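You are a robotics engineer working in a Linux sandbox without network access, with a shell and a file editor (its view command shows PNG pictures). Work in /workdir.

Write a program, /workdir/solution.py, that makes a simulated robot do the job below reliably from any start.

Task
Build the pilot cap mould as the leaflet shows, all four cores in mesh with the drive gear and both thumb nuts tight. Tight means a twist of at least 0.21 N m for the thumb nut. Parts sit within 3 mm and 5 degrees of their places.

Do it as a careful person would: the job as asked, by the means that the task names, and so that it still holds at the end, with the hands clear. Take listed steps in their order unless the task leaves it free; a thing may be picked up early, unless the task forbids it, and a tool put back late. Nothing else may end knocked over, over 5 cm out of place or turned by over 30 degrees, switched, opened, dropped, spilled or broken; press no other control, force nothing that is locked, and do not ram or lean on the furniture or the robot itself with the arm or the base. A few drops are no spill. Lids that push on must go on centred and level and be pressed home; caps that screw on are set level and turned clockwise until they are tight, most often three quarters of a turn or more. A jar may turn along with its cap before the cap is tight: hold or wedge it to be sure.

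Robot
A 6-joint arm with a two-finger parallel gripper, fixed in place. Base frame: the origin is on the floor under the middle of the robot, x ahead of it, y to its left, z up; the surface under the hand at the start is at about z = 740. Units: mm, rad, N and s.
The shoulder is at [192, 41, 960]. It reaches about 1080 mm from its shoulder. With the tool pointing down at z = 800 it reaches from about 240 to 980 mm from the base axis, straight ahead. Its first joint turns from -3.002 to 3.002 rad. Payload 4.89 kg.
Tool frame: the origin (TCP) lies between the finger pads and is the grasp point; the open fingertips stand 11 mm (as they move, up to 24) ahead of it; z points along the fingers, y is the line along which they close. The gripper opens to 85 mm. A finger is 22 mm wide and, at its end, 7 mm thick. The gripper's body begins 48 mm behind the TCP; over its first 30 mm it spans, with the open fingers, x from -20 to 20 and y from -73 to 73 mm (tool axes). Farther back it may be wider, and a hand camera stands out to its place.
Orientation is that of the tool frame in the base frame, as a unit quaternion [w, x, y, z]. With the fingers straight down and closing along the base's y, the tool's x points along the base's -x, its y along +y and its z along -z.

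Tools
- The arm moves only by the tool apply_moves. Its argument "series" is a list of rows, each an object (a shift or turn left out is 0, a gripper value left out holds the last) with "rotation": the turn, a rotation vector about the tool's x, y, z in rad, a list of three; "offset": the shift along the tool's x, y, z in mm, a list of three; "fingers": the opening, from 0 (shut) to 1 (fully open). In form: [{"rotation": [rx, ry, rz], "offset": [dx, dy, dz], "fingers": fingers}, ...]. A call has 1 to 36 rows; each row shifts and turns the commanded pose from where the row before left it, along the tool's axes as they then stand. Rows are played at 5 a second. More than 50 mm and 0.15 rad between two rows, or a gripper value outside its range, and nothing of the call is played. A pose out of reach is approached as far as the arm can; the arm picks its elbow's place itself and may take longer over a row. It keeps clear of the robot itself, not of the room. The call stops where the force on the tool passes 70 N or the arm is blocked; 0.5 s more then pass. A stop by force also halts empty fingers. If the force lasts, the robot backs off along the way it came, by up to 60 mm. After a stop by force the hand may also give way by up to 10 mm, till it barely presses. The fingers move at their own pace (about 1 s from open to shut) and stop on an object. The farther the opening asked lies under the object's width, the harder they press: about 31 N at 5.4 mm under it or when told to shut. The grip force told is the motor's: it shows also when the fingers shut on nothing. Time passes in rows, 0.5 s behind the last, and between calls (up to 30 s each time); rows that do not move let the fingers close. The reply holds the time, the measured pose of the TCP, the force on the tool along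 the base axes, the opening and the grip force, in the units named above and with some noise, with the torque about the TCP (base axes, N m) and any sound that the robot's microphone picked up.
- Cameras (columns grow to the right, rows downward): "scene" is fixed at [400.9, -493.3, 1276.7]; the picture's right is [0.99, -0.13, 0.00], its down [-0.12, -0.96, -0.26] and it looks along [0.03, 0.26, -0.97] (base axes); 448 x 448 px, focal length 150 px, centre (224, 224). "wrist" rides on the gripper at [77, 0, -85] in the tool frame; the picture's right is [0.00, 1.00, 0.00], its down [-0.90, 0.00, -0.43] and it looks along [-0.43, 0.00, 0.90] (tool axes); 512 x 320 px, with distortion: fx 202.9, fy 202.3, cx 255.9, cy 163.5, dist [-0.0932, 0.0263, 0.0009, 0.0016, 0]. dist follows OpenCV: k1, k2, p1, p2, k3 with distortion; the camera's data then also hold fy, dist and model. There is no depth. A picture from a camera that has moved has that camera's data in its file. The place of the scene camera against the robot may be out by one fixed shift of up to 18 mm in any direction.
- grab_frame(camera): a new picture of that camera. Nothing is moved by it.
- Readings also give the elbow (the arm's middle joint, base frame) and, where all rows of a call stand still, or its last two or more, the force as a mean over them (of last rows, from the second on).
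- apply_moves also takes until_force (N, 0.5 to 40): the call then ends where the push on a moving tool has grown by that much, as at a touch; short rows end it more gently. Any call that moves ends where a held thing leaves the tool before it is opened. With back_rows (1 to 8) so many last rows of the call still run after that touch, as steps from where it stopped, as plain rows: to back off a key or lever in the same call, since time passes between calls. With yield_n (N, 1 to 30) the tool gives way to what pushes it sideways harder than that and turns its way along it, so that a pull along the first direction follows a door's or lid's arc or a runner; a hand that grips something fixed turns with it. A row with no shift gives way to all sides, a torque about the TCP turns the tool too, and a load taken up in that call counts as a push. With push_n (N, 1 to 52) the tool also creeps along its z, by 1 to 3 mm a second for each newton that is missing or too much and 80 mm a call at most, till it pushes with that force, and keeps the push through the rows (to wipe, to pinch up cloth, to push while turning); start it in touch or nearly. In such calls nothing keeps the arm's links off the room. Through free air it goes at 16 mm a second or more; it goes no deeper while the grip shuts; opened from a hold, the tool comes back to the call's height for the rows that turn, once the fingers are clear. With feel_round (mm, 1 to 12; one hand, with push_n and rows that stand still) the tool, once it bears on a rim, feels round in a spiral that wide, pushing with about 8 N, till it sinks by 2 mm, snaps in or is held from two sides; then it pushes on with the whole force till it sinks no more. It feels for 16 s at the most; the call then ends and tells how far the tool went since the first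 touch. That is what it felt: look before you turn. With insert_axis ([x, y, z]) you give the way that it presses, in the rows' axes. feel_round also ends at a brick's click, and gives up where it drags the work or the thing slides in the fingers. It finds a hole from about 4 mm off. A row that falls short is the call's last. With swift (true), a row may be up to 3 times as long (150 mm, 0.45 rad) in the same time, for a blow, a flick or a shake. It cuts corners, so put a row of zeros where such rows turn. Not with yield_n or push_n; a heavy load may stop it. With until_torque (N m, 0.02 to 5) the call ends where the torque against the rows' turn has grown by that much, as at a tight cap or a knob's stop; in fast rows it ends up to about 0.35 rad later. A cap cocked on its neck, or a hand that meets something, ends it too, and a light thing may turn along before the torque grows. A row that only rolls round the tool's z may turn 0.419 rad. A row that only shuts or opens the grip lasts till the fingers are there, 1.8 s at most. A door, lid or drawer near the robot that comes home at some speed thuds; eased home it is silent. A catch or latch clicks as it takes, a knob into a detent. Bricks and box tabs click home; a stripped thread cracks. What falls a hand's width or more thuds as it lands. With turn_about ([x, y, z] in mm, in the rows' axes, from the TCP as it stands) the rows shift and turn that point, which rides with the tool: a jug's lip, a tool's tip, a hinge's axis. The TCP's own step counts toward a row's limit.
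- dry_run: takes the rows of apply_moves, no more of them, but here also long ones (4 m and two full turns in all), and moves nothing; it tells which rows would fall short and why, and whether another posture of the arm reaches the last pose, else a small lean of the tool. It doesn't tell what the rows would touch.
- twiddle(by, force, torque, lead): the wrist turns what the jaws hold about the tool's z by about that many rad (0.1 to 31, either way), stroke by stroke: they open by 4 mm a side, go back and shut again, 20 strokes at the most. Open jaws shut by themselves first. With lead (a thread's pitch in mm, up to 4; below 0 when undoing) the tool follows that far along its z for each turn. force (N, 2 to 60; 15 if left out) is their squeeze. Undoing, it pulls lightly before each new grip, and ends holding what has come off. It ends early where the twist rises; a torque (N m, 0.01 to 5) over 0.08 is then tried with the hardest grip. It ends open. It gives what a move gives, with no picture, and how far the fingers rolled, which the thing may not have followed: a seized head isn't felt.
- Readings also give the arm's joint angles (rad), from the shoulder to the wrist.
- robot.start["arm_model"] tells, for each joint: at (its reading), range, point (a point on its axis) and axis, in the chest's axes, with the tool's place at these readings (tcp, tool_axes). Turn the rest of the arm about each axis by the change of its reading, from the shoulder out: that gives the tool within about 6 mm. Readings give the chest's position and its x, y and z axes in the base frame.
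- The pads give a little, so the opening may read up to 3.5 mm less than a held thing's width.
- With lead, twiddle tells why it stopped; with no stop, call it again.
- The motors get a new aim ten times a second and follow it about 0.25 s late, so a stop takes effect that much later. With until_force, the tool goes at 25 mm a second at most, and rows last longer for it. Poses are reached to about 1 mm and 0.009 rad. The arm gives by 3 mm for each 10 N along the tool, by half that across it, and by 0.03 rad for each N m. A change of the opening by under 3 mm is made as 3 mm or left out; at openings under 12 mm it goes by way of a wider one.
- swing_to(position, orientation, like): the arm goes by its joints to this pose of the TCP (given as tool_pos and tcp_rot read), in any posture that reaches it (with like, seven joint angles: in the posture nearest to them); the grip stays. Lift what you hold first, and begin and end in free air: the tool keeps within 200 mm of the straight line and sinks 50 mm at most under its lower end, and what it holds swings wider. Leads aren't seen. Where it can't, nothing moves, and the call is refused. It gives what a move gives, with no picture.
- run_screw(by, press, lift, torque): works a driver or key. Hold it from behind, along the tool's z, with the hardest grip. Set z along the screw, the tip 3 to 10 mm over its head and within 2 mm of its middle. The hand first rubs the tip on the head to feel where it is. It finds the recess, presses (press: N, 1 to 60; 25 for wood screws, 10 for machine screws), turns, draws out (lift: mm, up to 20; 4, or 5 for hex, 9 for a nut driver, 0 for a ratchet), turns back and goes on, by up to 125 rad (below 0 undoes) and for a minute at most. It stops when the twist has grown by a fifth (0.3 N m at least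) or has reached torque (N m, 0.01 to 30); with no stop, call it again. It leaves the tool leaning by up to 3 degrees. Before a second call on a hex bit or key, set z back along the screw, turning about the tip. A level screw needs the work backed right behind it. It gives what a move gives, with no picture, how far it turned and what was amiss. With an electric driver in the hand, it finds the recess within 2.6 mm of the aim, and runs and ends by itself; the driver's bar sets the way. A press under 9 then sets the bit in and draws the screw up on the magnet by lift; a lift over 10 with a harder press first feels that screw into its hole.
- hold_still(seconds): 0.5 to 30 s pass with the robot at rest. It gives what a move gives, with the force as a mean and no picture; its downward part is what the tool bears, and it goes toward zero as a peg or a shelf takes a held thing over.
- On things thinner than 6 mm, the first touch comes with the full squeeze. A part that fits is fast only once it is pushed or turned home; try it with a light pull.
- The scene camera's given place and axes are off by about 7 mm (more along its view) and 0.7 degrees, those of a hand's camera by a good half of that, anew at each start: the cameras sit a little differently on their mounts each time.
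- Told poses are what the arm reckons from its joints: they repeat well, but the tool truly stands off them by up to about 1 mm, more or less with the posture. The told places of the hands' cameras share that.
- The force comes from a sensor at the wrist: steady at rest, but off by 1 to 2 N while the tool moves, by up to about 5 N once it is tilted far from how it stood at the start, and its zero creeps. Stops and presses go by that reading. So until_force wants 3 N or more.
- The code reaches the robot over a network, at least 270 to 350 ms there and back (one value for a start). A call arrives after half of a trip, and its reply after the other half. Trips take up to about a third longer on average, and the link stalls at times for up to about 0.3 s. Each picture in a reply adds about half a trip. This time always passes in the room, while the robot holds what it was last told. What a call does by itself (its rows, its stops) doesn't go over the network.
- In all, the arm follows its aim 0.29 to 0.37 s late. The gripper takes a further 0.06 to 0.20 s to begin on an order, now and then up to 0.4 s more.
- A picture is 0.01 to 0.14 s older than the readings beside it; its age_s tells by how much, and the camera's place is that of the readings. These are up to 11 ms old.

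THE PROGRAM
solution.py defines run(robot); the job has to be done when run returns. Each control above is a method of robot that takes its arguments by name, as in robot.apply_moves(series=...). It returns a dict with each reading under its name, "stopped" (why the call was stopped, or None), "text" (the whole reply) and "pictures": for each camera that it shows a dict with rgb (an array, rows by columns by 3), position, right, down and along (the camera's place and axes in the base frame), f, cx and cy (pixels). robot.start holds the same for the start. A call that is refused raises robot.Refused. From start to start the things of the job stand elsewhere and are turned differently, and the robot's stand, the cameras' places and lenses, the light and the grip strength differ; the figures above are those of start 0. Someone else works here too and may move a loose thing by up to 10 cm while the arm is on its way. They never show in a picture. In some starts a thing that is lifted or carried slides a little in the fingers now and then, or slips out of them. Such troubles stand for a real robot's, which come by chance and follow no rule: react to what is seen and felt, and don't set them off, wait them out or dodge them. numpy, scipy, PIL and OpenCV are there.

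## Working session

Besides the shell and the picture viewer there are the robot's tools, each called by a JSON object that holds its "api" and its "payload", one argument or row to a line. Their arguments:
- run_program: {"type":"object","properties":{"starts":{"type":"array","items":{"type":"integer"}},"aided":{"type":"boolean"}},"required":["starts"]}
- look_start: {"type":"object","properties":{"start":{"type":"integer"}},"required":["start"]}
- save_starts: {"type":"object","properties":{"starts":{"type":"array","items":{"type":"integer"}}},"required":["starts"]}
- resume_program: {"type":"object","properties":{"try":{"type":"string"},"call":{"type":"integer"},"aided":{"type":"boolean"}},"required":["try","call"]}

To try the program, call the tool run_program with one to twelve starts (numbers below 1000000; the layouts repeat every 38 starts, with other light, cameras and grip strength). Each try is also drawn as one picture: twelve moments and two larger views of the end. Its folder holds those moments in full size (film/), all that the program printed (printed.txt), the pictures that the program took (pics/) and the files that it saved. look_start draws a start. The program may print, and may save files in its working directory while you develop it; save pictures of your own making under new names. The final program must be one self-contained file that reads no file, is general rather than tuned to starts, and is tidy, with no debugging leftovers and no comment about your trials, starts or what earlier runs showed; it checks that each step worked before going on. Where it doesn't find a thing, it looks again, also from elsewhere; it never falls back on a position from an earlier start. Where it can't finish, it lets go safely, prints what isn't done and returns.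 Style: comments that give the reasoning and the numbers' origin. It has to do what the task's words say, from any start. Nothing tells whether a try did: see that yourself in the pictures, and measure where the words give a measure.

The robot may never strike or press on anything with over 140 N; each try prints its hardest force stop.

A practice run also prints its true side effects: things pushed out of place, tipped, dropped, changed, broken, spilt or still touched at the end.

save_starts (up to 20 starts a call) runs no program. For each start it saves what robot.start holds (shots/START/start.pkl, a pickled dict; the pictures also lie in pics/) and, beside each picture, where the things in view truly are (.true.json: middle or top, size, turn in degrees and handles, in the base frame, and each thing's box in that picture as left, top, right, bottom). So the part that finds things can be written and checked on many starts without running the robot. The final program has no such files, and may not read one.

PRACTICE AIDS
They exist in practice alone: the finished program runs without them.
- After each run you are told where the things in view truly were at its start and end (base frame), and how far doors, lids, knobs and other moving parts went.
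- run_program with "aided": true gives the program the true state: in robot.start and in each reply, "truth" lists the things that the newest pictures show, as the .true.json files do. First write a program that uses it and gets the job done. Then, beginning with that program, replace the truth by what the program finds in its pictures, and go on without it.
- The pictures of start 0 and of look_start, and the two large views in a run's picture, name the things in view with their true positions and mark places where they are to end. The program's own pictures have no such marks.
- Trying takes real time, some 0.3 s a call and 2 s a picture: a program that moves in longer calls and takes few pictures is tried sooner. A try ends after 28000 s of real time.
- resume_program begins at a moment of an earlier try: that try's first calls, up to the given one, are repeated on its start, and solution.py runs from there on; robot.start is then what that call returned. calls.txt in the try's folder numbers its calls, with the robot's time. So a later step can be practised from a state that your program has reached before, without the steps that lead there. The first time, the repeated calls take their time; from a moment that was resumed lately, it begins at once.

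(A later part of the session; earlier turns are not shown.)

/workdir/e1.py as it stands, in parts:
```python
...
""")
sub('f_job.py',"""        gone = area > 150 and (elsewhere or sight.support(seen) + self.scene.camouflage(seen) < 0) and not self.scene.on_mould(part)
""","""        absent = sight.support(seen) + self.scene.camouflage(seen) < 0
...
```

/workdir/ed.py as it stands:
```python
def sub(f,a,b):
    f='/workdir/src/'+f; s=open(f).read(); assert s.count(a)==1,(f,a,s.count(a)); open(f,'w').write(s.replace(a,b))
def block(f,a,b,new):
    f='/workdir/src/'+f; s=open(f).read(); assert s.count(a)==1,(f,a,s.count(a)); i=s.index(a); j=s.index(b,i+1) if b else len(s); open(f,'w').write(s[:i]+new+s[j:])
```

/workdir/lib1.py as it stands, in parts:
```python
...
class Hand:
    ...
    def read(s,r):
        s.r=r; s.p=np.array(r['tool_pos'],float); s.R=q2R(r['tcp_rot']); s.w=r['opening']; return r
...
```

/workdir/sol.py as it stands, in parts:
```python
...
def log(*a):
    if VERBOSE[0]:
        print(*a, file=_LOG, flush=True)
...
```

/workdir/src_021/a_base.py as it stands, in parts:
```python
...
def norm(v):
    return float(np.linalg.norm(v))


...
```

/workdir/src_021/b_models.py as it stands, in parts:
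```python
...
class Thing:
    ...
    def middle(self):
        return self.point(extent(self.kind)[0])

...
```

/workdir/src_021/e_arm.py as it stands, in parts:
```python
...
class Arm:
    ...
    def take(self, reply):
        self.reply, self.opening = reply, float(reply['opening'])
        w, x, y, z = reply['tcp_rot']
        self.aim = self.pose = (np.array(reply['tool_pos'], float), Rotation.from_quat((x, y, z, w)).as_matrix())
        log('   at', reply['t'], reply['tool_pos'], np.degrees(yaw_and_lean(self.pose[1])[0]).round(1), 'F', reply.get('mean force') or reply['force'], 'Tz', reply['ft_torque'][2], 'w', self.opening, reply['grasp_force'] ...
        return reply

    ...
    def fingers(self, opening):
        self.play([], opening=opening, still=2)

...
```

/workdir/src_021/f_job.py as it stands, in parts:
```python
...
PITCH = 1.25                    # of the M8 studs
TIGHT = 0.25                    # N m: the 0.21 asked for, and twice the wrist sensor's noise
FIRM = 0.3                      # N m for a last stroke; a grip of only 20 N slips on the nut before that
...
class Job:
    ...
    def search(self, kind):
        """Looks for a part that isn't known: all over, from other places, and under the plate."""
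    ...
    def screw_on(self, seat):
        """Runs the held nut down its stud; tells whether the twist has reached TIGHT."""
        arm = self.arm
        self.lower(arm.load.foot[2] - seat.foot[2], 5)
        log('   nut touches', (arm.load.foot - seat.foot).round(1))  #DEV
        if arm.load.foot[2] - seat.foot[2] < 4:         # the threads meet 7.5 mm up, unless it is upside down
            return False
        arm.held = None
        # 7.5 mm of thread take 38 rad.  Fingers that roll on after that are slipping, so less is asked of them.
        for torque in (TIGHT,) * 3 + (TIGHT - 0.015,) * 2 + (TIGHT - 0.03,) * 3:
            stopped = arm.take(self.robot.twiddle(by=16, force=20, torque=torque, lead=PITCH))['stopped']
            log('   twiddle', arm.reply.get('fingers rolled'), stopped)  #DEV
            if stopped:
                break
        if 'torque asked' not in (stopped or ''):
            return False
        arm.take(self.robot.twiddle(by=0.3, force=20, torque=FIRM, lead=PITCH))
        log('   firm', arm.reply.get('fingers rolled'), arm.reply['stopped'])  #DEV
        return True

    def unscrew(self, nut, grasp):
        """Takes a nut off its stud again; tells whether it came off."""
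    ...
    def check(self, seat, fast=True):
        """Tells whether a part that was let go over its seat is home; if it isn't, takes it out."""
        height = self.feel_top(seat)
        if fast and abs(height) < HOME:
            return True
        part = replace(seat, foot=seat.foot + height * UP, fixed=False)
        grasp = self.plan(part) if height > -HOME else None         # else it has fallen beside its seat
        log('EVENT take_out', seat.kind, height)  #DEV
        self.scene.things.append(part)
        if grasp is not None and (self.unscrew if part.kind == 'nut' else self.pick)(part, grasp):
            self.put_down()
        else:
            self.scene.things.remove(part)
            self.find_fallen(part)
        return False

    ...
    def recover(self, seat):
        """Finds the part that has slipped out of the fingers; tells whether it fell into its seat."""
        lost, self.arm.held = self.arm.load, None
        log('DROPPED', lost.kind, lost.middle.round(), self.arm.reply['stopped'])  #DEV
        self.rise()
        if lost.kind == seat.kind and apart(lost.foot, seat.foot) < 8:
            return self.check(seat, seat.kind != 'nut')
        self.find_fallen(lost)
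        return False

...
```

{"api": "run_program", "payload": {
  "starts": [134,135,136,139,142,143,144,145,146,147,148,149]
}}

```text
start 134: the program ran to its end; ended at 1535 s after 463 calls; force stops 0; side effects: none; picture: runs/021_start134/film.png
truly, at the start (base frame, mm): bronze bush middle [416.0, 143.0, 754.0], turned -180.0 degrees; geared core middle [695.0, -233.0, 780.0], turned -47.0 degrees; bronze bush middle [824.0, 25.0, 754.0], turned 31.0 degrees; geared core middle [545.0, -111.0, 780.0], turned -44.0 degrees; bronze bush middle [547.0, 21.0, 754.0], turned -104.0 degrees; geared core middle [358.0, -126.0, 780.0], turned 142.0 degrees; bronze bush middle [687.0, -170.0, 754.0], turned -177.0 degrees; geared core middle [715.0, 159.0, 780.0], turned 149.0 degrees; drive gear middle [547.0, -490.0, 753.0], turned 172.0 degrees; guide pillar middle [633.0, -75.0, 796.0], turned -90.0 degrees; black spacer middle [312.0, -496.0, 759.0], turned -26.0 degrees; guide pillar middle [697.0, -75.0, 796.0], turned -90.0 degrees; black spacer middle [696.0, -466.0, 759.0], turned 115.0 degrees; stripper plate middle [773.0, -637.0, 774.0], turned 23.0 degrees; thumb nut middle [439.0, -477.0, 748.0], turned 26.0 degrees; thumb nut middle [474.0, -652.0, 748.0], turned -89.0 degrees
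truly, at the end (base frame, mm): geared core middle [596.0, -270.0, 793.0], turned 63.0 degrees; geared core middle [595.0, -330.0, 793.0], turned -27.0 degrees; geared core middle [535.0, -330.0, 793.0], turned 112.0 degrees; geared core middle [534.0, -270.0, 793.0], turned 152.0 degrees; guide pillar middle [613.0, -218.0, 798.0], turned -110.0 degrees; guide pillar middle [517.0, -382.0, 798.0], turned 150.0 degrees; stripper plate middle [565.0, -300.0, 824.0], turned -90.0 degrees; thumb nut middle [565.0, -218.0, 823.0], turned 7.0 degrees; thumb nut middle [565.0, -382.0, 823.0], turned -108.0 degrees; leaflet middle [882.0, -262.0, 873.0], turned -90.0 degrees; plate rest middle [759.0, -615.0, 749.0], turned -75.0 degrees; core holder middle [665.0, -15.0, 754.0], turned -90.0 degrees
The mould is built and both thumb nuts are tight.

start 135: the program ran to its end; ended at 1625 s after 507 calls; force stops 0; side effects: none; picture: runs/021_start135/film.png
truly, at the start (base frame, mm): bronze bush middle [517.0, 111.0, 754.0], turned -59.0 degrees; geared core middle [400.0, -56.0, 780.0], turned -121.0 degrees; bronze bush middle [778.0, 27.0, 754.0], turned 164.0 degrees; geared core middle [716.0, -262.0, 780.0], turned 66.0 degrees; bronze bush middle [736.0, 134.0, 754.0], turned 56.0 degrees; geared core middle [519.0, -28.0, 783.0], turned 77.0 degrees; bronze bush middle [396.0, -337.0, 754.0], turned 167.0 degrees; geared core middle [408.0, -311.0, 759.0], turned -104.0 degrees; drive gear middle [386.0, -588.0, 753.0], turned 17.0 degrees; guide pillar middle [605.0, -153.0, 796.0], turned -70.0 degrees; black spacer middle [732.0, -422.0, 759.0], turned -48.0 degrees; guide pillar middle [665.0, -131.0, 796.0], turned -70.0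 degrees; black spacer middle [701.0, -542.0, 759.0], turned -150.0 degrees; stripper plate middle [721.0, -684.0, 776.0], turned -98.0 degrees; thumb nut middle [709.0, -336.0, 748.0], turned 175.0 degrees; core holder middle [615.0, -85.0, 754.0], turned -70.0 degrees
truly, at the end (base frame, mm): geared core middle [595.0, -380.0, 793.0], turned 69.0 degrees; geared core middle [596.0, -319.0, 793.0], turned 85.0 degrees; geared core middle [535.0, -319.0, 793.0], turned 48.0 degrees; geared core middle [535.0, -380.0, 793.0], turned 134.0 degrees; guide pillar middle [613.0, -268.0, 798.0], turned -10.0 degrees; guide pillar middle [517.0, -431.0, 798.0], turned -120.0 degrees; stripper plate middle [565.0, -349.0, 824.0], turned 90.0 degrees; thumb nut middle [565.0, -268.0, 823.0], turned 133.0 degrees; thumb nut middle [565.0, -432.0, 823.0], turned -145.0 degrees; leaflet middle [879.0, -343.0, 873.0], turned -89.0 degrees; core holder middle [615.0, -85.0, 754.0], turned -70.0 degrees; plate rest middle [721.0, -684.0, 749.0], turned -98.0 degrees
The mould is built and both thumb nuts are tight.

start 136: the program ran to its end; ended at 1645 s after 521 calls; force stops 0; side effects: none; picture: runs/021_start136/film.png
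truly, at the start (base frame, mm): bronze bush middle [609.0, 187.0, 754.0], turned 100.0 degrees; geared core middle [850.0, -3.0, 780.0], turned 42.0 degrees; bronze bush middle [436.0, -227.0, 754.0], turned -144.0 degrees; geared core middle [515.0, -33.0, 780.0], turned -174.0 degrees; bronze bush middle [752.0, 184.0, 754.0], turned 97.0 degrees; geared core middle [446.0, 68.0, 780.0], turned -169.0 degrees; bronze bush middle [340.0, -114.0, 754.0], turned 10.0 degrees; geared core middle [467.0, 178.0, 780.0], turned 30.0 degrees; drive gear middle [734.0, -222.0, 753.0], turned -123.0 degrees; guide pillar middle [633.0, -25.0, 796.0], turned -90.0 degrees; black spacer middle [706.0, -357.0, 759.0], turned 15.0 degrees; guide pillar middle [697.0, -25.0, 796.0], turned -90.0 degrees; black spacer middle [576.0, -577.0, 759.0], turned 100.0 degrees; stripper plate middle [759.0, -653.0, 776.0], turned -23.0 degrees; thumb nut middle [327.0, -342.0, 748.0], turned -92.0 degrees; thumb nut middle [554.0, -697.0, 748.0], turned 44.0 degrees
truly, at the end (base frame, mm): geared core middle [535.0, -219.0, 793.0], turned 33.0 degrees; geared core middle [596.0, -220.0, 793.0], turned -163.0 degrees; geared core middle [595.0, -280.0, 793.0], turned 138.0 degrees; geared core middle [535.0, -280.0, 793.0], turned 17.0 degrees; guide pillar middle [613.0, -168.0, 798.0], turned -120.0 degrees; guide pillar middle [517.0, -332.0, 798.0], turned -140.0 degrees; stripper plate middle [565.0, -250.0, 824.0], turned -90.0 degrees; thumb nut middle [565.0, -168.0, 823.0], turned -156.0 degrees; thumb nut middle [565.0, -332.0, 823.0], turned -106.0 degrees; leaflet middle [906.0, -273.0, 873.0], turned -86.0 degrees; plate rest middle [717.0, -595.0, 749.0], turned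 -92.0 degrees; core holder middle [665.0, 35.0, 754.0], turned -90.0 degrees
The mould is built and both thumb nuts are tight.

start 139: the program ran to its end; ended at 1477 s after 463 calls; force stops 0; side effects: none; picture: runs/021_start139/film.png
truly, at the start (base frame, mm): bronze bush middle [532.0, 152.0, 754.0], turned -131.0 degrees; geared core middle [371.0, 66.0, 780.0], turned 179.0 degrees; bronze bush middle [520.0, 98.0, 754.0], turned 167.0 degrees; geared core middle [815.0, -57.0, 780.0], turned -8.0 degrees; bronze bush middle [453.0, -149.0, 754.0], turned -96.0 degrees; geared core middle [749.0, -172.0, 780.0], turned -43.0 degrees; bronze bush middle [966.0, 26.0, 754.0], turned 26.0 degrees; geared core middle [585.0, 13.0, 780.0], turned -16.0 degrees; drive gear middle [454.0, -255.0, 753.0], turned 177.0 degrees; guide pillar middle [660.0, -23.0, 796.0], turned -91.0 degrees; black spacer middle [737.0, -295.0, 759.0], turned 134.0 degrees; guide pillar middle [724.0, -24.0, 796.0], turned -91.0 degrees; black spacer middle [786.0, -343.0, 759.0], turned 17.0 degrees; stripper plate middle [576.0, -652.0, 758.0], turned 39.0 degrees; thumb nut middle [604.0, -453.0, 748.0], turned -164.0 degrees; thumb nut middle [730.0, -414.0, 748.0], turned -149.0 degrees
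truly, at the end (base frame, mm): geared core middle [584.0, -280.0, 793.0], turned -121.0 degrees; geared core middle [585.0, -219.0, 793.0], turned -2.0 degrees; geared core middle [645.0, -219.0, 793.0], turned -34.0 degrees; geared core middle [646.0, -280.0, 793.0], turned -22.0 degrees; guide pillar middle [663.0, -168.0, 798.0], turned -121.0 degrees; guide pillar middle [567.0, -332.0, 798.0], turned -141.0 degrees; stripper plate middle [615.0, -249.0, 824.0], turned -90.0 degrees; thumb nut middle [615.0, -332.0, 823.0], turned 168.0 degrees; thumb nut middle [615.0, -168.0, 823.0], turned 109.0 degrees; plate rest middle [736.0, -539.0, 749.0], turned -84.0 degrees; leaflet middle [952.0, -357.0, 873.0], turned -87.0 degrees; core holder middle [694.0, 37.0, 754.0], turned -91.0 degrees
The mould is built and both thumb nuts are tight.

start 142: the program ran to its end; ended at 1932 s after 629 calls; force stops 0; side effects: none; picture: runs/021_start142/film.png
truly, at the start (base frame, mm): bronze bush middle [537.0, 243.0, 754.0], turned -104.0 degrees; geared core middle [737.0, 153.0, 783.0], turned 156.0 degrees; bronze bush middle [770.0, -55.0, 754.0], turned 98.0 degrees; geared core middle [406.0, 125.0, 780.0], turned -177.0 degrees; bronze bush middle [804.0, 187.0, 754.0], turned -131.0 degrees; geared core middle [706.0, -133.0, 780.0], turned 91.0 degrees; bronze bush middle [479.0, -1.0, 754.0], turned -132.0 degrees; geared core middle [545.0, 138.0, 780.0], turned -88.0 degrees; drive gear middle [418.0, -198.0, 753.0], turned 5.0 degrees; guide pillar middle [633.0, 25.0, 796.0], turned -90.0 degrees; black spacer middle [550.0, -378.0, 759.0], turned 8.0 degrees; guide pillar middle [697.0, 25.0, 796.0], turned -90.0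 degrees; black spacer middle [451.0, -386.0, 759.0], turned -50.0 degrees; stripper plate middle [628.0, -599.0, 773.0], turned -163.0 degrees; thumb nut middle [724.0, -241.0, 748.0], turned -39.0 degrees; thumb nut middle [419.0, -495.0, 748.0], turned 128.0 degrees
truly, at the end (base frame, mm): geared core middle [535.0, -230.0, 793.0], turned 147.0 degrees; geared core middle [534.0, -169.0, 793.0], turned 163.0 degrees; geared core middle [595.0, -169.0, 793.0], turned 102.0 degrees; geared core middle [595.0, -230.0, 793.0], turned -117.0 degrees; guide pillar middle [613.0, -118.0, 798.0], turned -122.0 degrees; guide pillar middle [517.0, -282.0, 798.0], turned -141.0 degrees; stripper plate middle [564.0, -200.0, 824.0], turned 90.0 degrees; thumb nut middle [565.0, -282.0, 823.0], turned 136.0 degrees; thumb nut middle [565.0, -118.0, 823.0], turned 117.0 degrees; plate rest middle [660.0, -508.0, 749.0], turned -83.0 degrees; core holder middle [665.0, 85.0, 754.0], turned -90.0 degrees; leaflet middle [910.0, -106.0, 873.0], turned -87.0 degrees
The mould is built and both thumb nuts are tight.

start 143: the program ran to its end; ended at 1654 s after 514 calls; force stops 0; side effects: none; picture: runs/021_start143/film.png
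truly, at the start (base frame, mm): bronze bush middle [382.0, 2.0, 754.0], turned 29.0 degrees; geared core middle [718.0, -222.0, 759.0], turned -27.0 degrees; bronze bush middle [388.0, -337.0, 754.0], turned -34.0 degrees; geared core middle [506.0, -124.0, 780.0], turned -98.0 degrees; geared core middle [416.0, -105.0, 780.0], turned -127.0 degrees; bronze bush middle [506.0, -26.0, 754.0], turned 161.0 degrees; geared core middle [553.0, -181.0, 758.0], turned 5.0 degrees; drive gear middle [470.0, -769.0, 753.0], turned 138.0 degrees; guide pillar middle [650.0, -118.0, 796.0], turned -90.0 degrees; black spacer middle [446.0, -470.0, 759.0], turned -110.0 degrees; guide pillar middle [714.0, -118.0, 796.0], turned -90.0 degrees; black spacer middle [446.0, -526.0, 759.0], turned -17.0 degrees; stripper plate middle [738.0, -769.0, 773.0], turned -162.0 degrees; thumb nut middle [553.0, -530.0, 748.0], turned -54.0 degrees; thumb nut middle [604.0, -621.0, 748.0], turned -126.0 degrees
truly, at the end (base frame, mm): geared core middle [534.0, -320.0, 793.0], turned -13.0 degrees; geared core middle [595.0, -320.0, 793.0], turned -77.0 degrees; geared core middle [595.0, -380.0, 793.0], turned -37.0 degrees; geared core middle [534.0, -380.0, 793.0], turned -159.0 degrees; guide pillar middle [613.0, -268.0, 798.0], turned -120.0 degrees; guide pillar middle [517.0, -432.0, 798.0], turned -140.0 degrees; stripper plate middle [564.0, -350.0, 824.0], turned 90.0 degrees; thumb nut middle [565.0, -268.0, 823.0], turned -73.0 degrees; thumb nut middle [565.0, -432.0, 823.0], turned 76.0 degrees; plate rest middle [750.0, -682.0, 749.0], turned -85.0 degrees; leaflet middle [932.0, -301.0, 873.0], turned -94.0 degrees; core holder middle [682.0, -58.0, 754.0],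 turned -90.0 degrees
The mould is built and both thumb nuts are tight.

start 144: the program ran to its end; ended at 1522 s after 454 calls; force stops 0; side effects: none; picture: runs/021_start144/film.png
truly, at the start (base frame, mm): bronze bush middle [429.0, 148.0, 754.0], turned -148.0 degrees; geared core middle [816.0, 46.0, 780.0], turned -156.0 degrees; bronze bush middle [413.0, -67.0, 754.0], turned -132.0 degrees; geared core middle [541.0, -25.0, 780.0], turned -70.0 degrees; bronze bush middle [416.0, -145.0, 754.0], turned 161.0 degrees; geared core middle [763.0, -96.0, 780.0], turned -171.0 degrees; bronze bush middle [555.0, 216.0, 754.0], turned 159.0 degrees; geared core middle [559.0, 91.0, 780.0], turned -84.0 degrees; drive gear middle [354.0, -271.0, 753.0], turned 169.0 degrees; guide pillar middle [636.0, 31.0, 796.0], turned -91.0 degrees; black spacer middle [721.0, -225.0, 759.0], turned -112.0 degrees; guide pillar middle [700.0, 30.0, 796.0], turned -91.0 degrees; black spacer middle [539.0, -464.0, 759.0], turned -88.0 degrees; stripper plate middle [691.0, -551.0, 776.0], turned -57.0 degrees; thumb nut middle [475.0, -506.0, 748.0], turned -5.0 degrees; thumb nut middle [715.0, -318.0, 748.0], turned 62.0 degrees
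truly, at the end (base frame, mm): geared core middle [535.0, -230.0, 793.0], turned -156.0 degrees; geared core middle [595.0, -169.0, 793.0], turned -70.0 degrees; geared core middle [596.0, -230.0, 793.0], turned -161.0 degrees; geared core middle [534.0, -170.0, 793.0], turned -84.0 degrees; guide pillar middle [613.0, -118.0, 798.0], turned -121.0 degrees; guide pillar middle [517.0, -282.0, 798.0], turned -141.0 degrees; black spacer middle [565.0, -282.0, 787.0], turned -159.0 degrees; stripper plate middle [565.0, -199.0, 824.0], turned -90.0 degrees; thumb nut middle [565.0, -282.0, 823.0], turned -25.0 degrees; thumb nut middle [565.0, -118.0, 823.0], turned 37.0 degrees; plate rest middle [682.0, -481.0, 749.0], turned -72.0 degrees; leaflet middle [920.0, -226.0, 873.0], turned -92.0 degrees; core holder middle [668.0, 90.0, 754.0], turned -91.0 degrees
The mould is built and both thumb nuts are tight.

start 145: the program ran to its end; ended at 1948 s after 641 calls; force stops 0; side effects: none; picture: runs/021_start145/film.png
truly, at the start (base frame, mm): bronze bush middle [680.0, -405.0, 754.0], turned -165.0 degrees; geared core middle [728.0, -327.0, 759.0], turned 84.0 degrees; bronze bush middle [507.0, -95.0, 754.0], turned 87.0 degrees; geared core middle [847.0, -107.0, 780.0], turned 160.0 degrees; bronze bush middle [429.0, -342.0, 754.0], turned 2.0 degrees; geared core middle [538.0, 47.0, 780.0], turned 58.0 degrees; bronze bush middle [886.0, -193.0, 754.0], turned 148.0 degrees; geared core middle [616.0, -238.0, 772.0], turned 22.0 degrees; drive gear middle [750.0, -433.0, 753.0], turned 72.0 degrees; guide pillar middle [598.0, -190.0, 796.0], turned -89.0 degrees; black spacer middle [481.0, -642.0, 759.0], turned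 84.0 degrees; guide pillar middle [662.0, -188.0, 796.0], turned -89.0 degrees; black spacer middle [373.0, -805.0, 759.0], turned 92.0 degrees; stripper plate middle [684.0, -805.0, 776.0], turned 77.0 degrees; thumb nut middle [393.0, -690.0, 748.0], turned 159.0 degrees; thumb nut middle [531.0, -842.0, 748.0], turned 163.0 degrees
truly, at the end (base frame, mm): geared core middle [535.0, -430.0, 793.0], turned 45.0 degrees; geared core middle [595.0, -369.0, 793.0], turned 172.0 degrees; geared core middle [596.0, -430.0, 793.0], turned 37.0 degrees; geared core middle [535.0, -369.0, 793.0], turned -175.0 degrees; guide pillar middle [613.0, -317.0, 798.0], turned -108.0 degrees; guide pillar middle [517.0, -482.0, 798.0], turned 152.0 degrees; stripper plate middle [565.0, -399.0, 824.0], turned -90.0 degrees; thumb nut middle [565.0, -318.0, 823.0], turned 140.0 degrees; thumb nut middle [565.0, -482.0, 823.0], turned -53.0 degrees; core holder middle [629.0, -129.0, 754.0], turned -89.0 degrees; plate rest middle [723.0, -740.0, 749.0], turned -90.0 degrees; leaflet middle [925.0, -487.0, 873.0], turned -92.0 degrees
The mould is built and both thumb nuts are tight.

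start 146: the program ran to its end; ended at 1466 s after 451 calls; force stops 0; side effects: none; picture: runs/021_start146/film.png
truly, at the start (base frame, mm): bronze bush middle [792.0, 27.0, 754.0], turned 7.0 degrees; geared core middle [481.0, 36.0, 780.0], turned -22.0 degrees; bronze bush middle [441.0, -222.0, 754.0], turned -136.0 degrees; geared core middle [748.0, -386.0, 780.0], turned -91.0 degrees; bronze bush middle [377.0, -208.0, 754.0], turned -45.0 degrees; geared core middle [771.0, -107.0, 780.0], turned -80.0 degrees; bronze bush middle [508.0, -94.0, 754.0], turned 15.0 degrees; geared core middle [469.0, 141.0, 780.0], turned 86.0 degrees; drive gear middle [423.0, -291.0, 753.0], turned -84.0 degrees; guide pillar middle [580.0, -149.0, 796.0], turned -100.0 degrees; black spacer middle [421.0, -465.0, 759.0], turned -1.0 degrees; guide pillar middle [643.0, -160.0, 796.0], turned -100.0 degrees; black spacer middle [512.0, -553.0, 759.0], turned -65.0 degrees; stripper plate middle [679.0, -783.0, 773.0], turned 90.0 degrees; thumb nut middle [744.0, -471.0, 748.0], turned -160.0 degrees; thumb nut middle [565.0, -568.0, 748.0], turned -104.0 degrees
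truly, at the end (base frame, mm): geared core middle [535.0, -319.0, 793.0], turned -82.0 degrees; geared core middle [596.0, -320.0, 793.0], turned 30.0 degrees; geared core middle [595.0, -380.0, 793.0], turned -80.0 degrees; geared core middle [535.0, -380.0, 793.0], turned 29.0 degrees; guide pillar middle [613.0, -268.0, 798.0], turned -40.0 degrees; guide pillar middle [517.0, -432.0, 798.0], turned -60.0 degrees; black spacer middle [565.0, -432.0, 787.0], turned -135.0 degrees; stripper plate middle [564.0, -350.0, 824.0], turned -90.0 degrees; thumb nut middle [565.0, -268.0, 823.0], turned 164.0 degrees; thumb nut middle [565.0, -432.0, 823.0], turned -55.0 degrees; plate rest middle [671.0, -688.0, 749.0], turned -79.0 degrees; core holder middle [622.0, -95.0, 754.0], turned -100.0 degrees; leaflet middle [919.0, -429.0, 873.0], turned -93.0 degrees
The mould is built and both thumb nuts are tight.

start 147: the program ran to its end; ended at 1770 s after 528 calls; force stops 0; side effects: none; picture: runs/021_start147/film.png
truly, at the start (base frame, mm): bronze bush middle [852.0, -108.0, 754.0], turned -28.0 degrees; geared core middle [633.0, -26.0, 780.0], turned 144.0 degrees; bronze bush middle [964.0, 142.0, 754.0], turned 137.0 degrees; geared core middle [556.0, -15.0, 780.0], turned 18.0 degrees; bronze bush middle [732.0, 208.0, 754.0], turned -59.0 degrees; geared core middle [848.0, -197.0, 780.0], turned 74.0 degrees; bronze bush middle [714.0, 48.0, 754.0], turned 106.0 degrees; geared core middle [631.0, 87.0, 780.0], turned -89.0 degrees; drive gear middle [763.0, -453.0, 753.0], turned -30.0 degrees; guide pillar middle [783.0, -25.0, 796.0], turned -90.0 degrees; black spacer middle [841.0, -298.0, 759.0], turned 114.0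 degrees; guide pillar middle [847.0, -25.0, 796.0], turned -90.0 degrees; black spacer middle [685.0, -603.0, 759.0], turned -12.0 degrees; stripper plate middle [884.0, -634.0, 776.0], turned -85.0 degrees; thumb nut middle [580.0, -573.0, 748.0], turned -88.0 degrees; thumb nut middle [875.0, -443.0, 748.0], turned -6.0 degrees
truly, at the end (base frame, mm): geared core middle [745.0, -280.0, 793.0], turned 153.0 degrees; geared core middle [684.0, -220.0, 793.0], turned 27.0 degrees; geared core middle [745.0, -220.0, 793.0], turned -69.0 degrees; geared core middle [684.0, -280.0, 793.0], turned -92.0 degrees; guide pillar middle [763.0, -168.0, 798.0], turned -110.0 degrees; guide pillar middle [667.0, -332.0, 798.0], turned -129.0 degrees; stripper plate middle [715.0, -249.0, 824.0], turned 90.0 degrees; thumb nut middle [715.0, -168.0, 823.0], turned -103.0 degrees; thumb nut middle [715.0, -332.0, 823.0], turned 167.0 degrees; leaflet middle [1000.0, -194.0, 873.0], turned -93.0 degrees; plate rest middle [905.0, -568.0, 749.0], turned -111.0 degrees; core holder middle [815.0, 35.0, 754.0], turned -90.0 degrees
The mould is built and both thumb nuts are tight.

start 148: the program ran to its end; ended at 1788 s after 588 calls; force stops 0; side effects: none; picture: runs/021_start148/film.png
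truly, at the start (base frame, mm): bronze bush middle [744.0, -189.0, 754.0], turned 0.0 degrees; geared core middle [535.0, -258.0, 780.0], turned -16.0 degrees; bronze bush middle [953.0, -77.0, 754.0], turned -39.0 degrees; geared core middle [502.0, -57.0, 780.0], turned -107.0 degrees; geared core middle [489.0, -163.0, 780.0], turned 86.0 degrees; bronze bush middle [853.0, -118.0, 754.0], turned 163.0 degrees; geared core middle [791.0, -303.0, 780.0], turned 50.0 degrees; drive gear middle [548.0, -472.0, 753.0], turned 92.0 degrees; guide pillar middle [693.0, -74.0, 796.0], turned -103.0 degrees; black spacer middle [783.0, -394.0, 759.0], turned -15.0 degrees; guide pillar middle [755.0, -88.0, 796.0], turned -103.0 degrees; black spacer middle [841.0, -483.0, 759.0], turned -96.0 degrees; stripper plate middle [775.0, -698.0, 776.0], turned 44.0 degrees; thumb nut middle [461.0, -477.0, 748.0], turned 180.0 degrees; thumb nut middle [606.0, -581.0, 748.0], turned -136.0 degrees
truly, at the end (base frame, mm): geared core middle [695.0, -380.0, 793.0], turned 95.0 degrees; geared core middle [635.0, -380.0, 793.0], turned -97.0 degrees; geared core middle [634.0, -319.0, 793.0], turned -64.0 degrees; geared core middle [695.0, -319.0, 793.0], turned 160.0 degrees; guide pillar middle [713.0, -268.0, 798.0], turned -123.0 degrees; guide pillar middle [617.0, -432.0, 798.0], turned -63.0 degrees; stripper plate middle [664.0, -350.0, 824.0], turned -90.0 degrees; thumb nut middle [665.0, -432.0, 823.0], turned 152.0 degrees; thumb nut middle [665.0, -268.0, 823.0], turned -154.0 degrees; plate rest middle [737.0, -698.0, 749.0], turned -58.0 degrees; leaflet middle [1015.0, -340.0, 873.0], turned -84.0 degrees; core holder middle [737.0, -23.0, 754.0], turned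 -103.0 degrees
The mould is built and both thumb nuts are tight.

start 149: the program ran to its end; ended at 1623 s after 519 calls; force stops 0; side effects: none; picture: runs/021_start149/film.png
truly, at the start (base frame, mm): bronze bush middle [614.0, -70.0, 754.0], turned 101.0 degrees; geared core middle [599.0, 192.0, 780.0], turned -74.0 degrees; bronze bush middle [395.0, 99.0, 754.0], turned -23.0 degrees; geared core middle [849.0, 176.0, 780.0], turned -107.0 degrees; bronze bush middle [446.0, -167.0, 754.0], turned 3.0 degrees; geared core middle [797.0, -70.0, 780.0], turned 79.0 degrees; bronze bush middle [472.0, -35.0, 754.0], turned -123.0 degrees; geared core middle [820.0, 63.0, 780.0], turned -159.0 degrees; drive gear middle [684.0, -456.0, 753.0], turned 82.0 degrees; guide pillar middle [683.0, -25.0, 796.0], turned -90.0 degrees; black spacer middle [476.0, -304.0, 759.0], turned 26.0 degrees; guide pillar middle [747.0, -25.0, 796.0], turned -90.0 degrees; black spacer middle [773.0, -278.0, 759.0], turned -89.0 degrees; stripper plate middle [823.0, -660.0, 774.0], turned 117.0 degrees; thumb nut middle [468.0, -534.0, 748.0], turned -149.0 degrees; thumb nut middle [494.0, -230.0, 748.0], turned -169.0 degrees
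truly, at the end (base frame, mm): geared core middle [585.0, -220.0, 793.0], turned -96.0 degrees; geared core middle [584.0, -280.0, 793.0], turned -117.0 degrees; geared core middle [645.0, -219.0, 793.0], turned 95.0 degrees; geared core middle [645.0, -280.0, 793.0], turned -152.0 degrees; guide pillar middle [663.0, -168.0, 798.0], turned -120.0 degrees; guide pillar middle [567.0, -332.0, 798.0], turned -140.0 degrees; stripper plate middle [615.0, -250.0, 824.0], turned -90.0 degrees; thumb nut middle [615.0, -332.0, 823.0], turned -168.0 degrees; thumb nut middle [615.0, -168.0, 823.0], turned 163.0 degrees; leaflet middle [958.0, -215.0, 873.0], turned -85.0 degrees; plate rest middle [824.0, -568.0, 749.0], turned -108.0 degrees; core holder middle [715.0, 35.0, 754.0], turned -90.0 degrees
The mould is built and both thumb nuts are tight.
```

```bash
cd /workdir; ls runs/021_start145 runs/021_start145/film; grep -n "twiddle" runs/021_start145/calls.txt | cut -c1-260; head -c 600 runs/021_start145/calls.txt
```

```text
runs/021_start145:
calls.txt
film
film.png
pics
printed.txt
solution.py

runs/021_start145/film:
00_0s.png
01_44s.png
02_122s.png
03_203s.png
04_287s.png
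05_442s.png
06_612s.png
07_887s.png
08_1042s.png
09_1286s.png
10_1538s.png
11_1948s.png
590:590 1537.8 s twiddle
591:591 1602.7 s twiddle
592:592 1641.0 s twiddle
593:593 1654.0 s twiddle
631:631 1816.3 s twiddle
632:632 1882.9 s twiddle
633:633 1920.6 s twiddle
634:634 1933.7 s twiddle
1 3.4 s apply_moves
2 3.7 s grab_frame
3 5.8 s apply_moves
4 6.1 s grab_frame
5 8.2 s apply_moves
6 8.4 s grab_frame
7 10.5 s apply_moves
8 10.8 s grab_frame
9 12.9 s apply_moves
10 13.2 s grab_frame
11 15.7 s apply_moves
12 15.9 s grab_frame
13 18.2 s apply_moves
14 18.5 s grab_frame
15 20.8 s apply_moves
16 21.1 s grab_frame
17 23.4 s apply_moves
18 23.7 s grab_frame
19 25.9 s apply_moves
20 26.2 s grab_frame
21 28.5 s apply_moves
22 28.8 s grab_frame
23 31.1 s apply_moves
24 31.4 s grab_frame
25 33.5 s apply_moves
26 33.8 s grab_frame
27 35.7 s apply_moves
28 36.0 s grab_frame
29 38.2 s app
```

View /workdir/runs/021_start145/film.png

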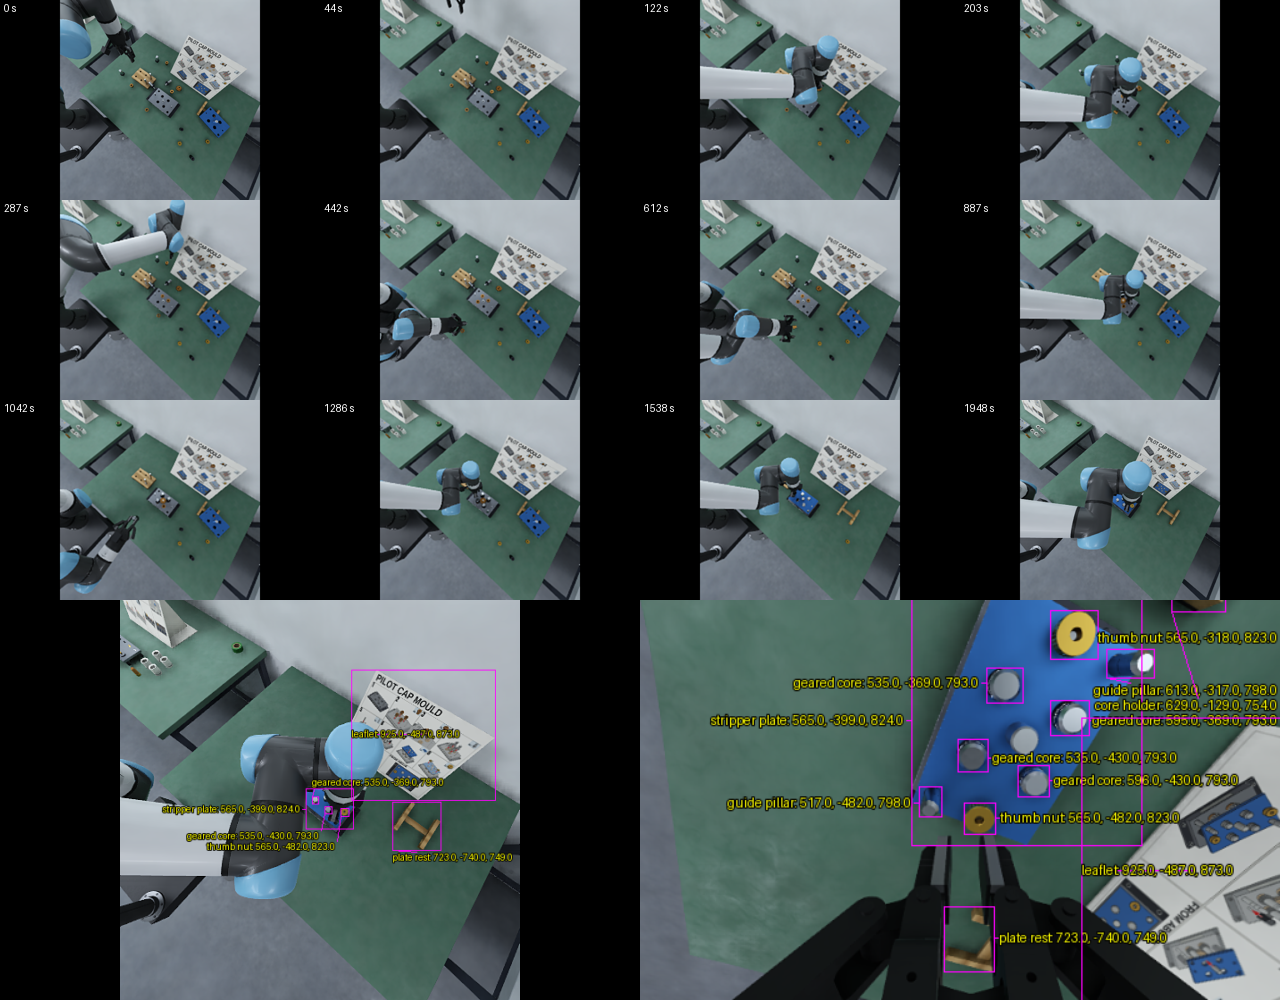

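```bash
cd /workdir; grep -h NOTE runs/019_*/log.txt runs/020_*/log.txt | sed 's/-\?[0-9][0-9.]*/N/g' | cut -c1-200 | sort | uniq -c | sort -rn | head -20; grep -h " F \[" runs/019_*/log.txt runs/020_*/log.txt | python3 -c "
import sys,re,numpy as np
f=[np.linalg.norm(eval(re.search(r' F (\[.*?\])',l).group(1))) for l in sys.stdin]; print(len(f), np.percentile(f,[50,99,99.9,100]).round(1))"
```

```text
      7    NOTE ['heard: thud']
9976 [ 1.   6.1  9.8 16.5]
```

```bash
cd /workdir; cat > e2.py <<'E'
from ed import *
sub('f_job.py',"""        arm.take(self.robot.twiddle(by=0.3, force=20, torque=FIRM, lead=PITCH))
        log('   firm', arm.reply.get('fingers rolled'), arm.reply['stopped'])  #DEV
        return True
""","""        stopped = arm.take(self.robot.twiddle(by=0.3, force=20, torque=FIRM, lead=PITCH))['stopped']
        log('   firm', arm.reply.get('fingers rolled'), stopped)  #DEV
        print(f'A thumb nut has taken a twist of {FIRM if stopped else torque:.2f} N m.')
        return True
""")
sub('f_job.py',"""        log('EVENT take_out', seat.kind, height)  #DEV
""","""        log('EVENT take_out', seat.kind, height)  #DEV
        print(f'A {seat.kind} is not home, so that step is done again.')
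""")
sub('f_job.py',"""        log('DROPPED', lost.kind, lost.middle.round(), self.arm.reply['stopped'])  #DEV
""","""        log('DROPPED', lost.kind, lost.middle.round(), self.arm.reply['stopped'])  #DEV
        print(f'A {lost.kind} has slipped out of the fingers.')
""")
E
python3 e2.py; sed -i "s/{FIRM if stopped else torque:.2f}/{FIRM if twisted(stopped) else torque:.2f}/" src/f_job.py; grep -n "torque asked" src/f_job.py; sed -n '/def screw_on/,/def unscrew/p' src/f_job.py
```

```text
338:        if 'torque asked' not in (stopped or ''):
    def screw_on(self, seat):
        """Runs the held nut down its stud; tells whether the twist has reached TIGHT."""
        arm = self.arm
        self.lower(arm.load.foot[2] - seat.foot[2], 5)
        log('   nut touches', (arm.load.foot - seat.foot).round(1))  #DEV
        if arm.load.foot[2] - seat.foot[2] < 4:         # the threads meet 7.5 mm up, unless it is upside down
            return False
        arm.held = None
        # 7.5 mm of thread take 38 rad.  Fingers that roll on after that are slipping, so less is asked of them.
        for torque in (TIGHT,) * 3 + (TIGHT - 0.015,) * 2 + (TIGHT - 0.03,) * 3:
            stopped = arm.take(self.robot.twiddle(by=16, force=20, torque=torque, lead=PITCH))['stopped']
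            log('   twiddle', arm.reply.get('fingers rolled'), stopped)  #DEV
            if stopped:
                break
        if 'torque asked' not in (stopped or ''):
            return False
        stopped = arm.take(self.robot.twiddle(by=0.3, force=20, torque=FIRM, lead=PITCH))['stopped']
        log('   firm', arm.reply.get('fingers rolled'), stopped)  #DEV
        print(f'A thumb nut has taken a twist of {FIRM if twisted(stopped) else torque:.2f} N m.')
        return True

    def unscrew(self, nut, grasp):
```

```bash
cd /workdir; cat > e3.py <<'E'
from ed import *
block('f_job.py',"        arm.held = None\n        # 7.5 mm of thread","    def unscrew(",'''        arm.held = None

        def twist(by, torque):
            """Why the turning stopped; empty if it didn't."""
            stopped = arm.take(self.robot.twiddle(by=by, force=20, torque=torque, lead=PITCH))['stopped']
            log('   twiddle', by, torque, arm.reply.get('fingers rolled'), stopped)  #DEV
            return stopped or ''

        # 7.5 mm of thread take 38 rad.  Fingers that roll on after that are slipping, so less is asked of them.
        for torque in (TIGHT,) * 3 + (TIGHT - 0.015,) * 2 + (TIGHT - 0.03,) * 3:
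            stopped = twist(16, torque)
            if stopped:
                break
        if 'torque asked' not in stopped:
            return False
        if 'torque asked' in twist(0.3, FIRM):
            torque = FIRM
        print(f'A thumb nut has taken a twist of {torque:.2f} N m.')
        return True

''')
E
python3 e3.py; python3 build.py clean clean.py; python3 lint.py clean.py; python3 build.py dev; python3 -c "import ast;ast.parse(open('solution.py').read())"
```

```text
unused def run 1863
```

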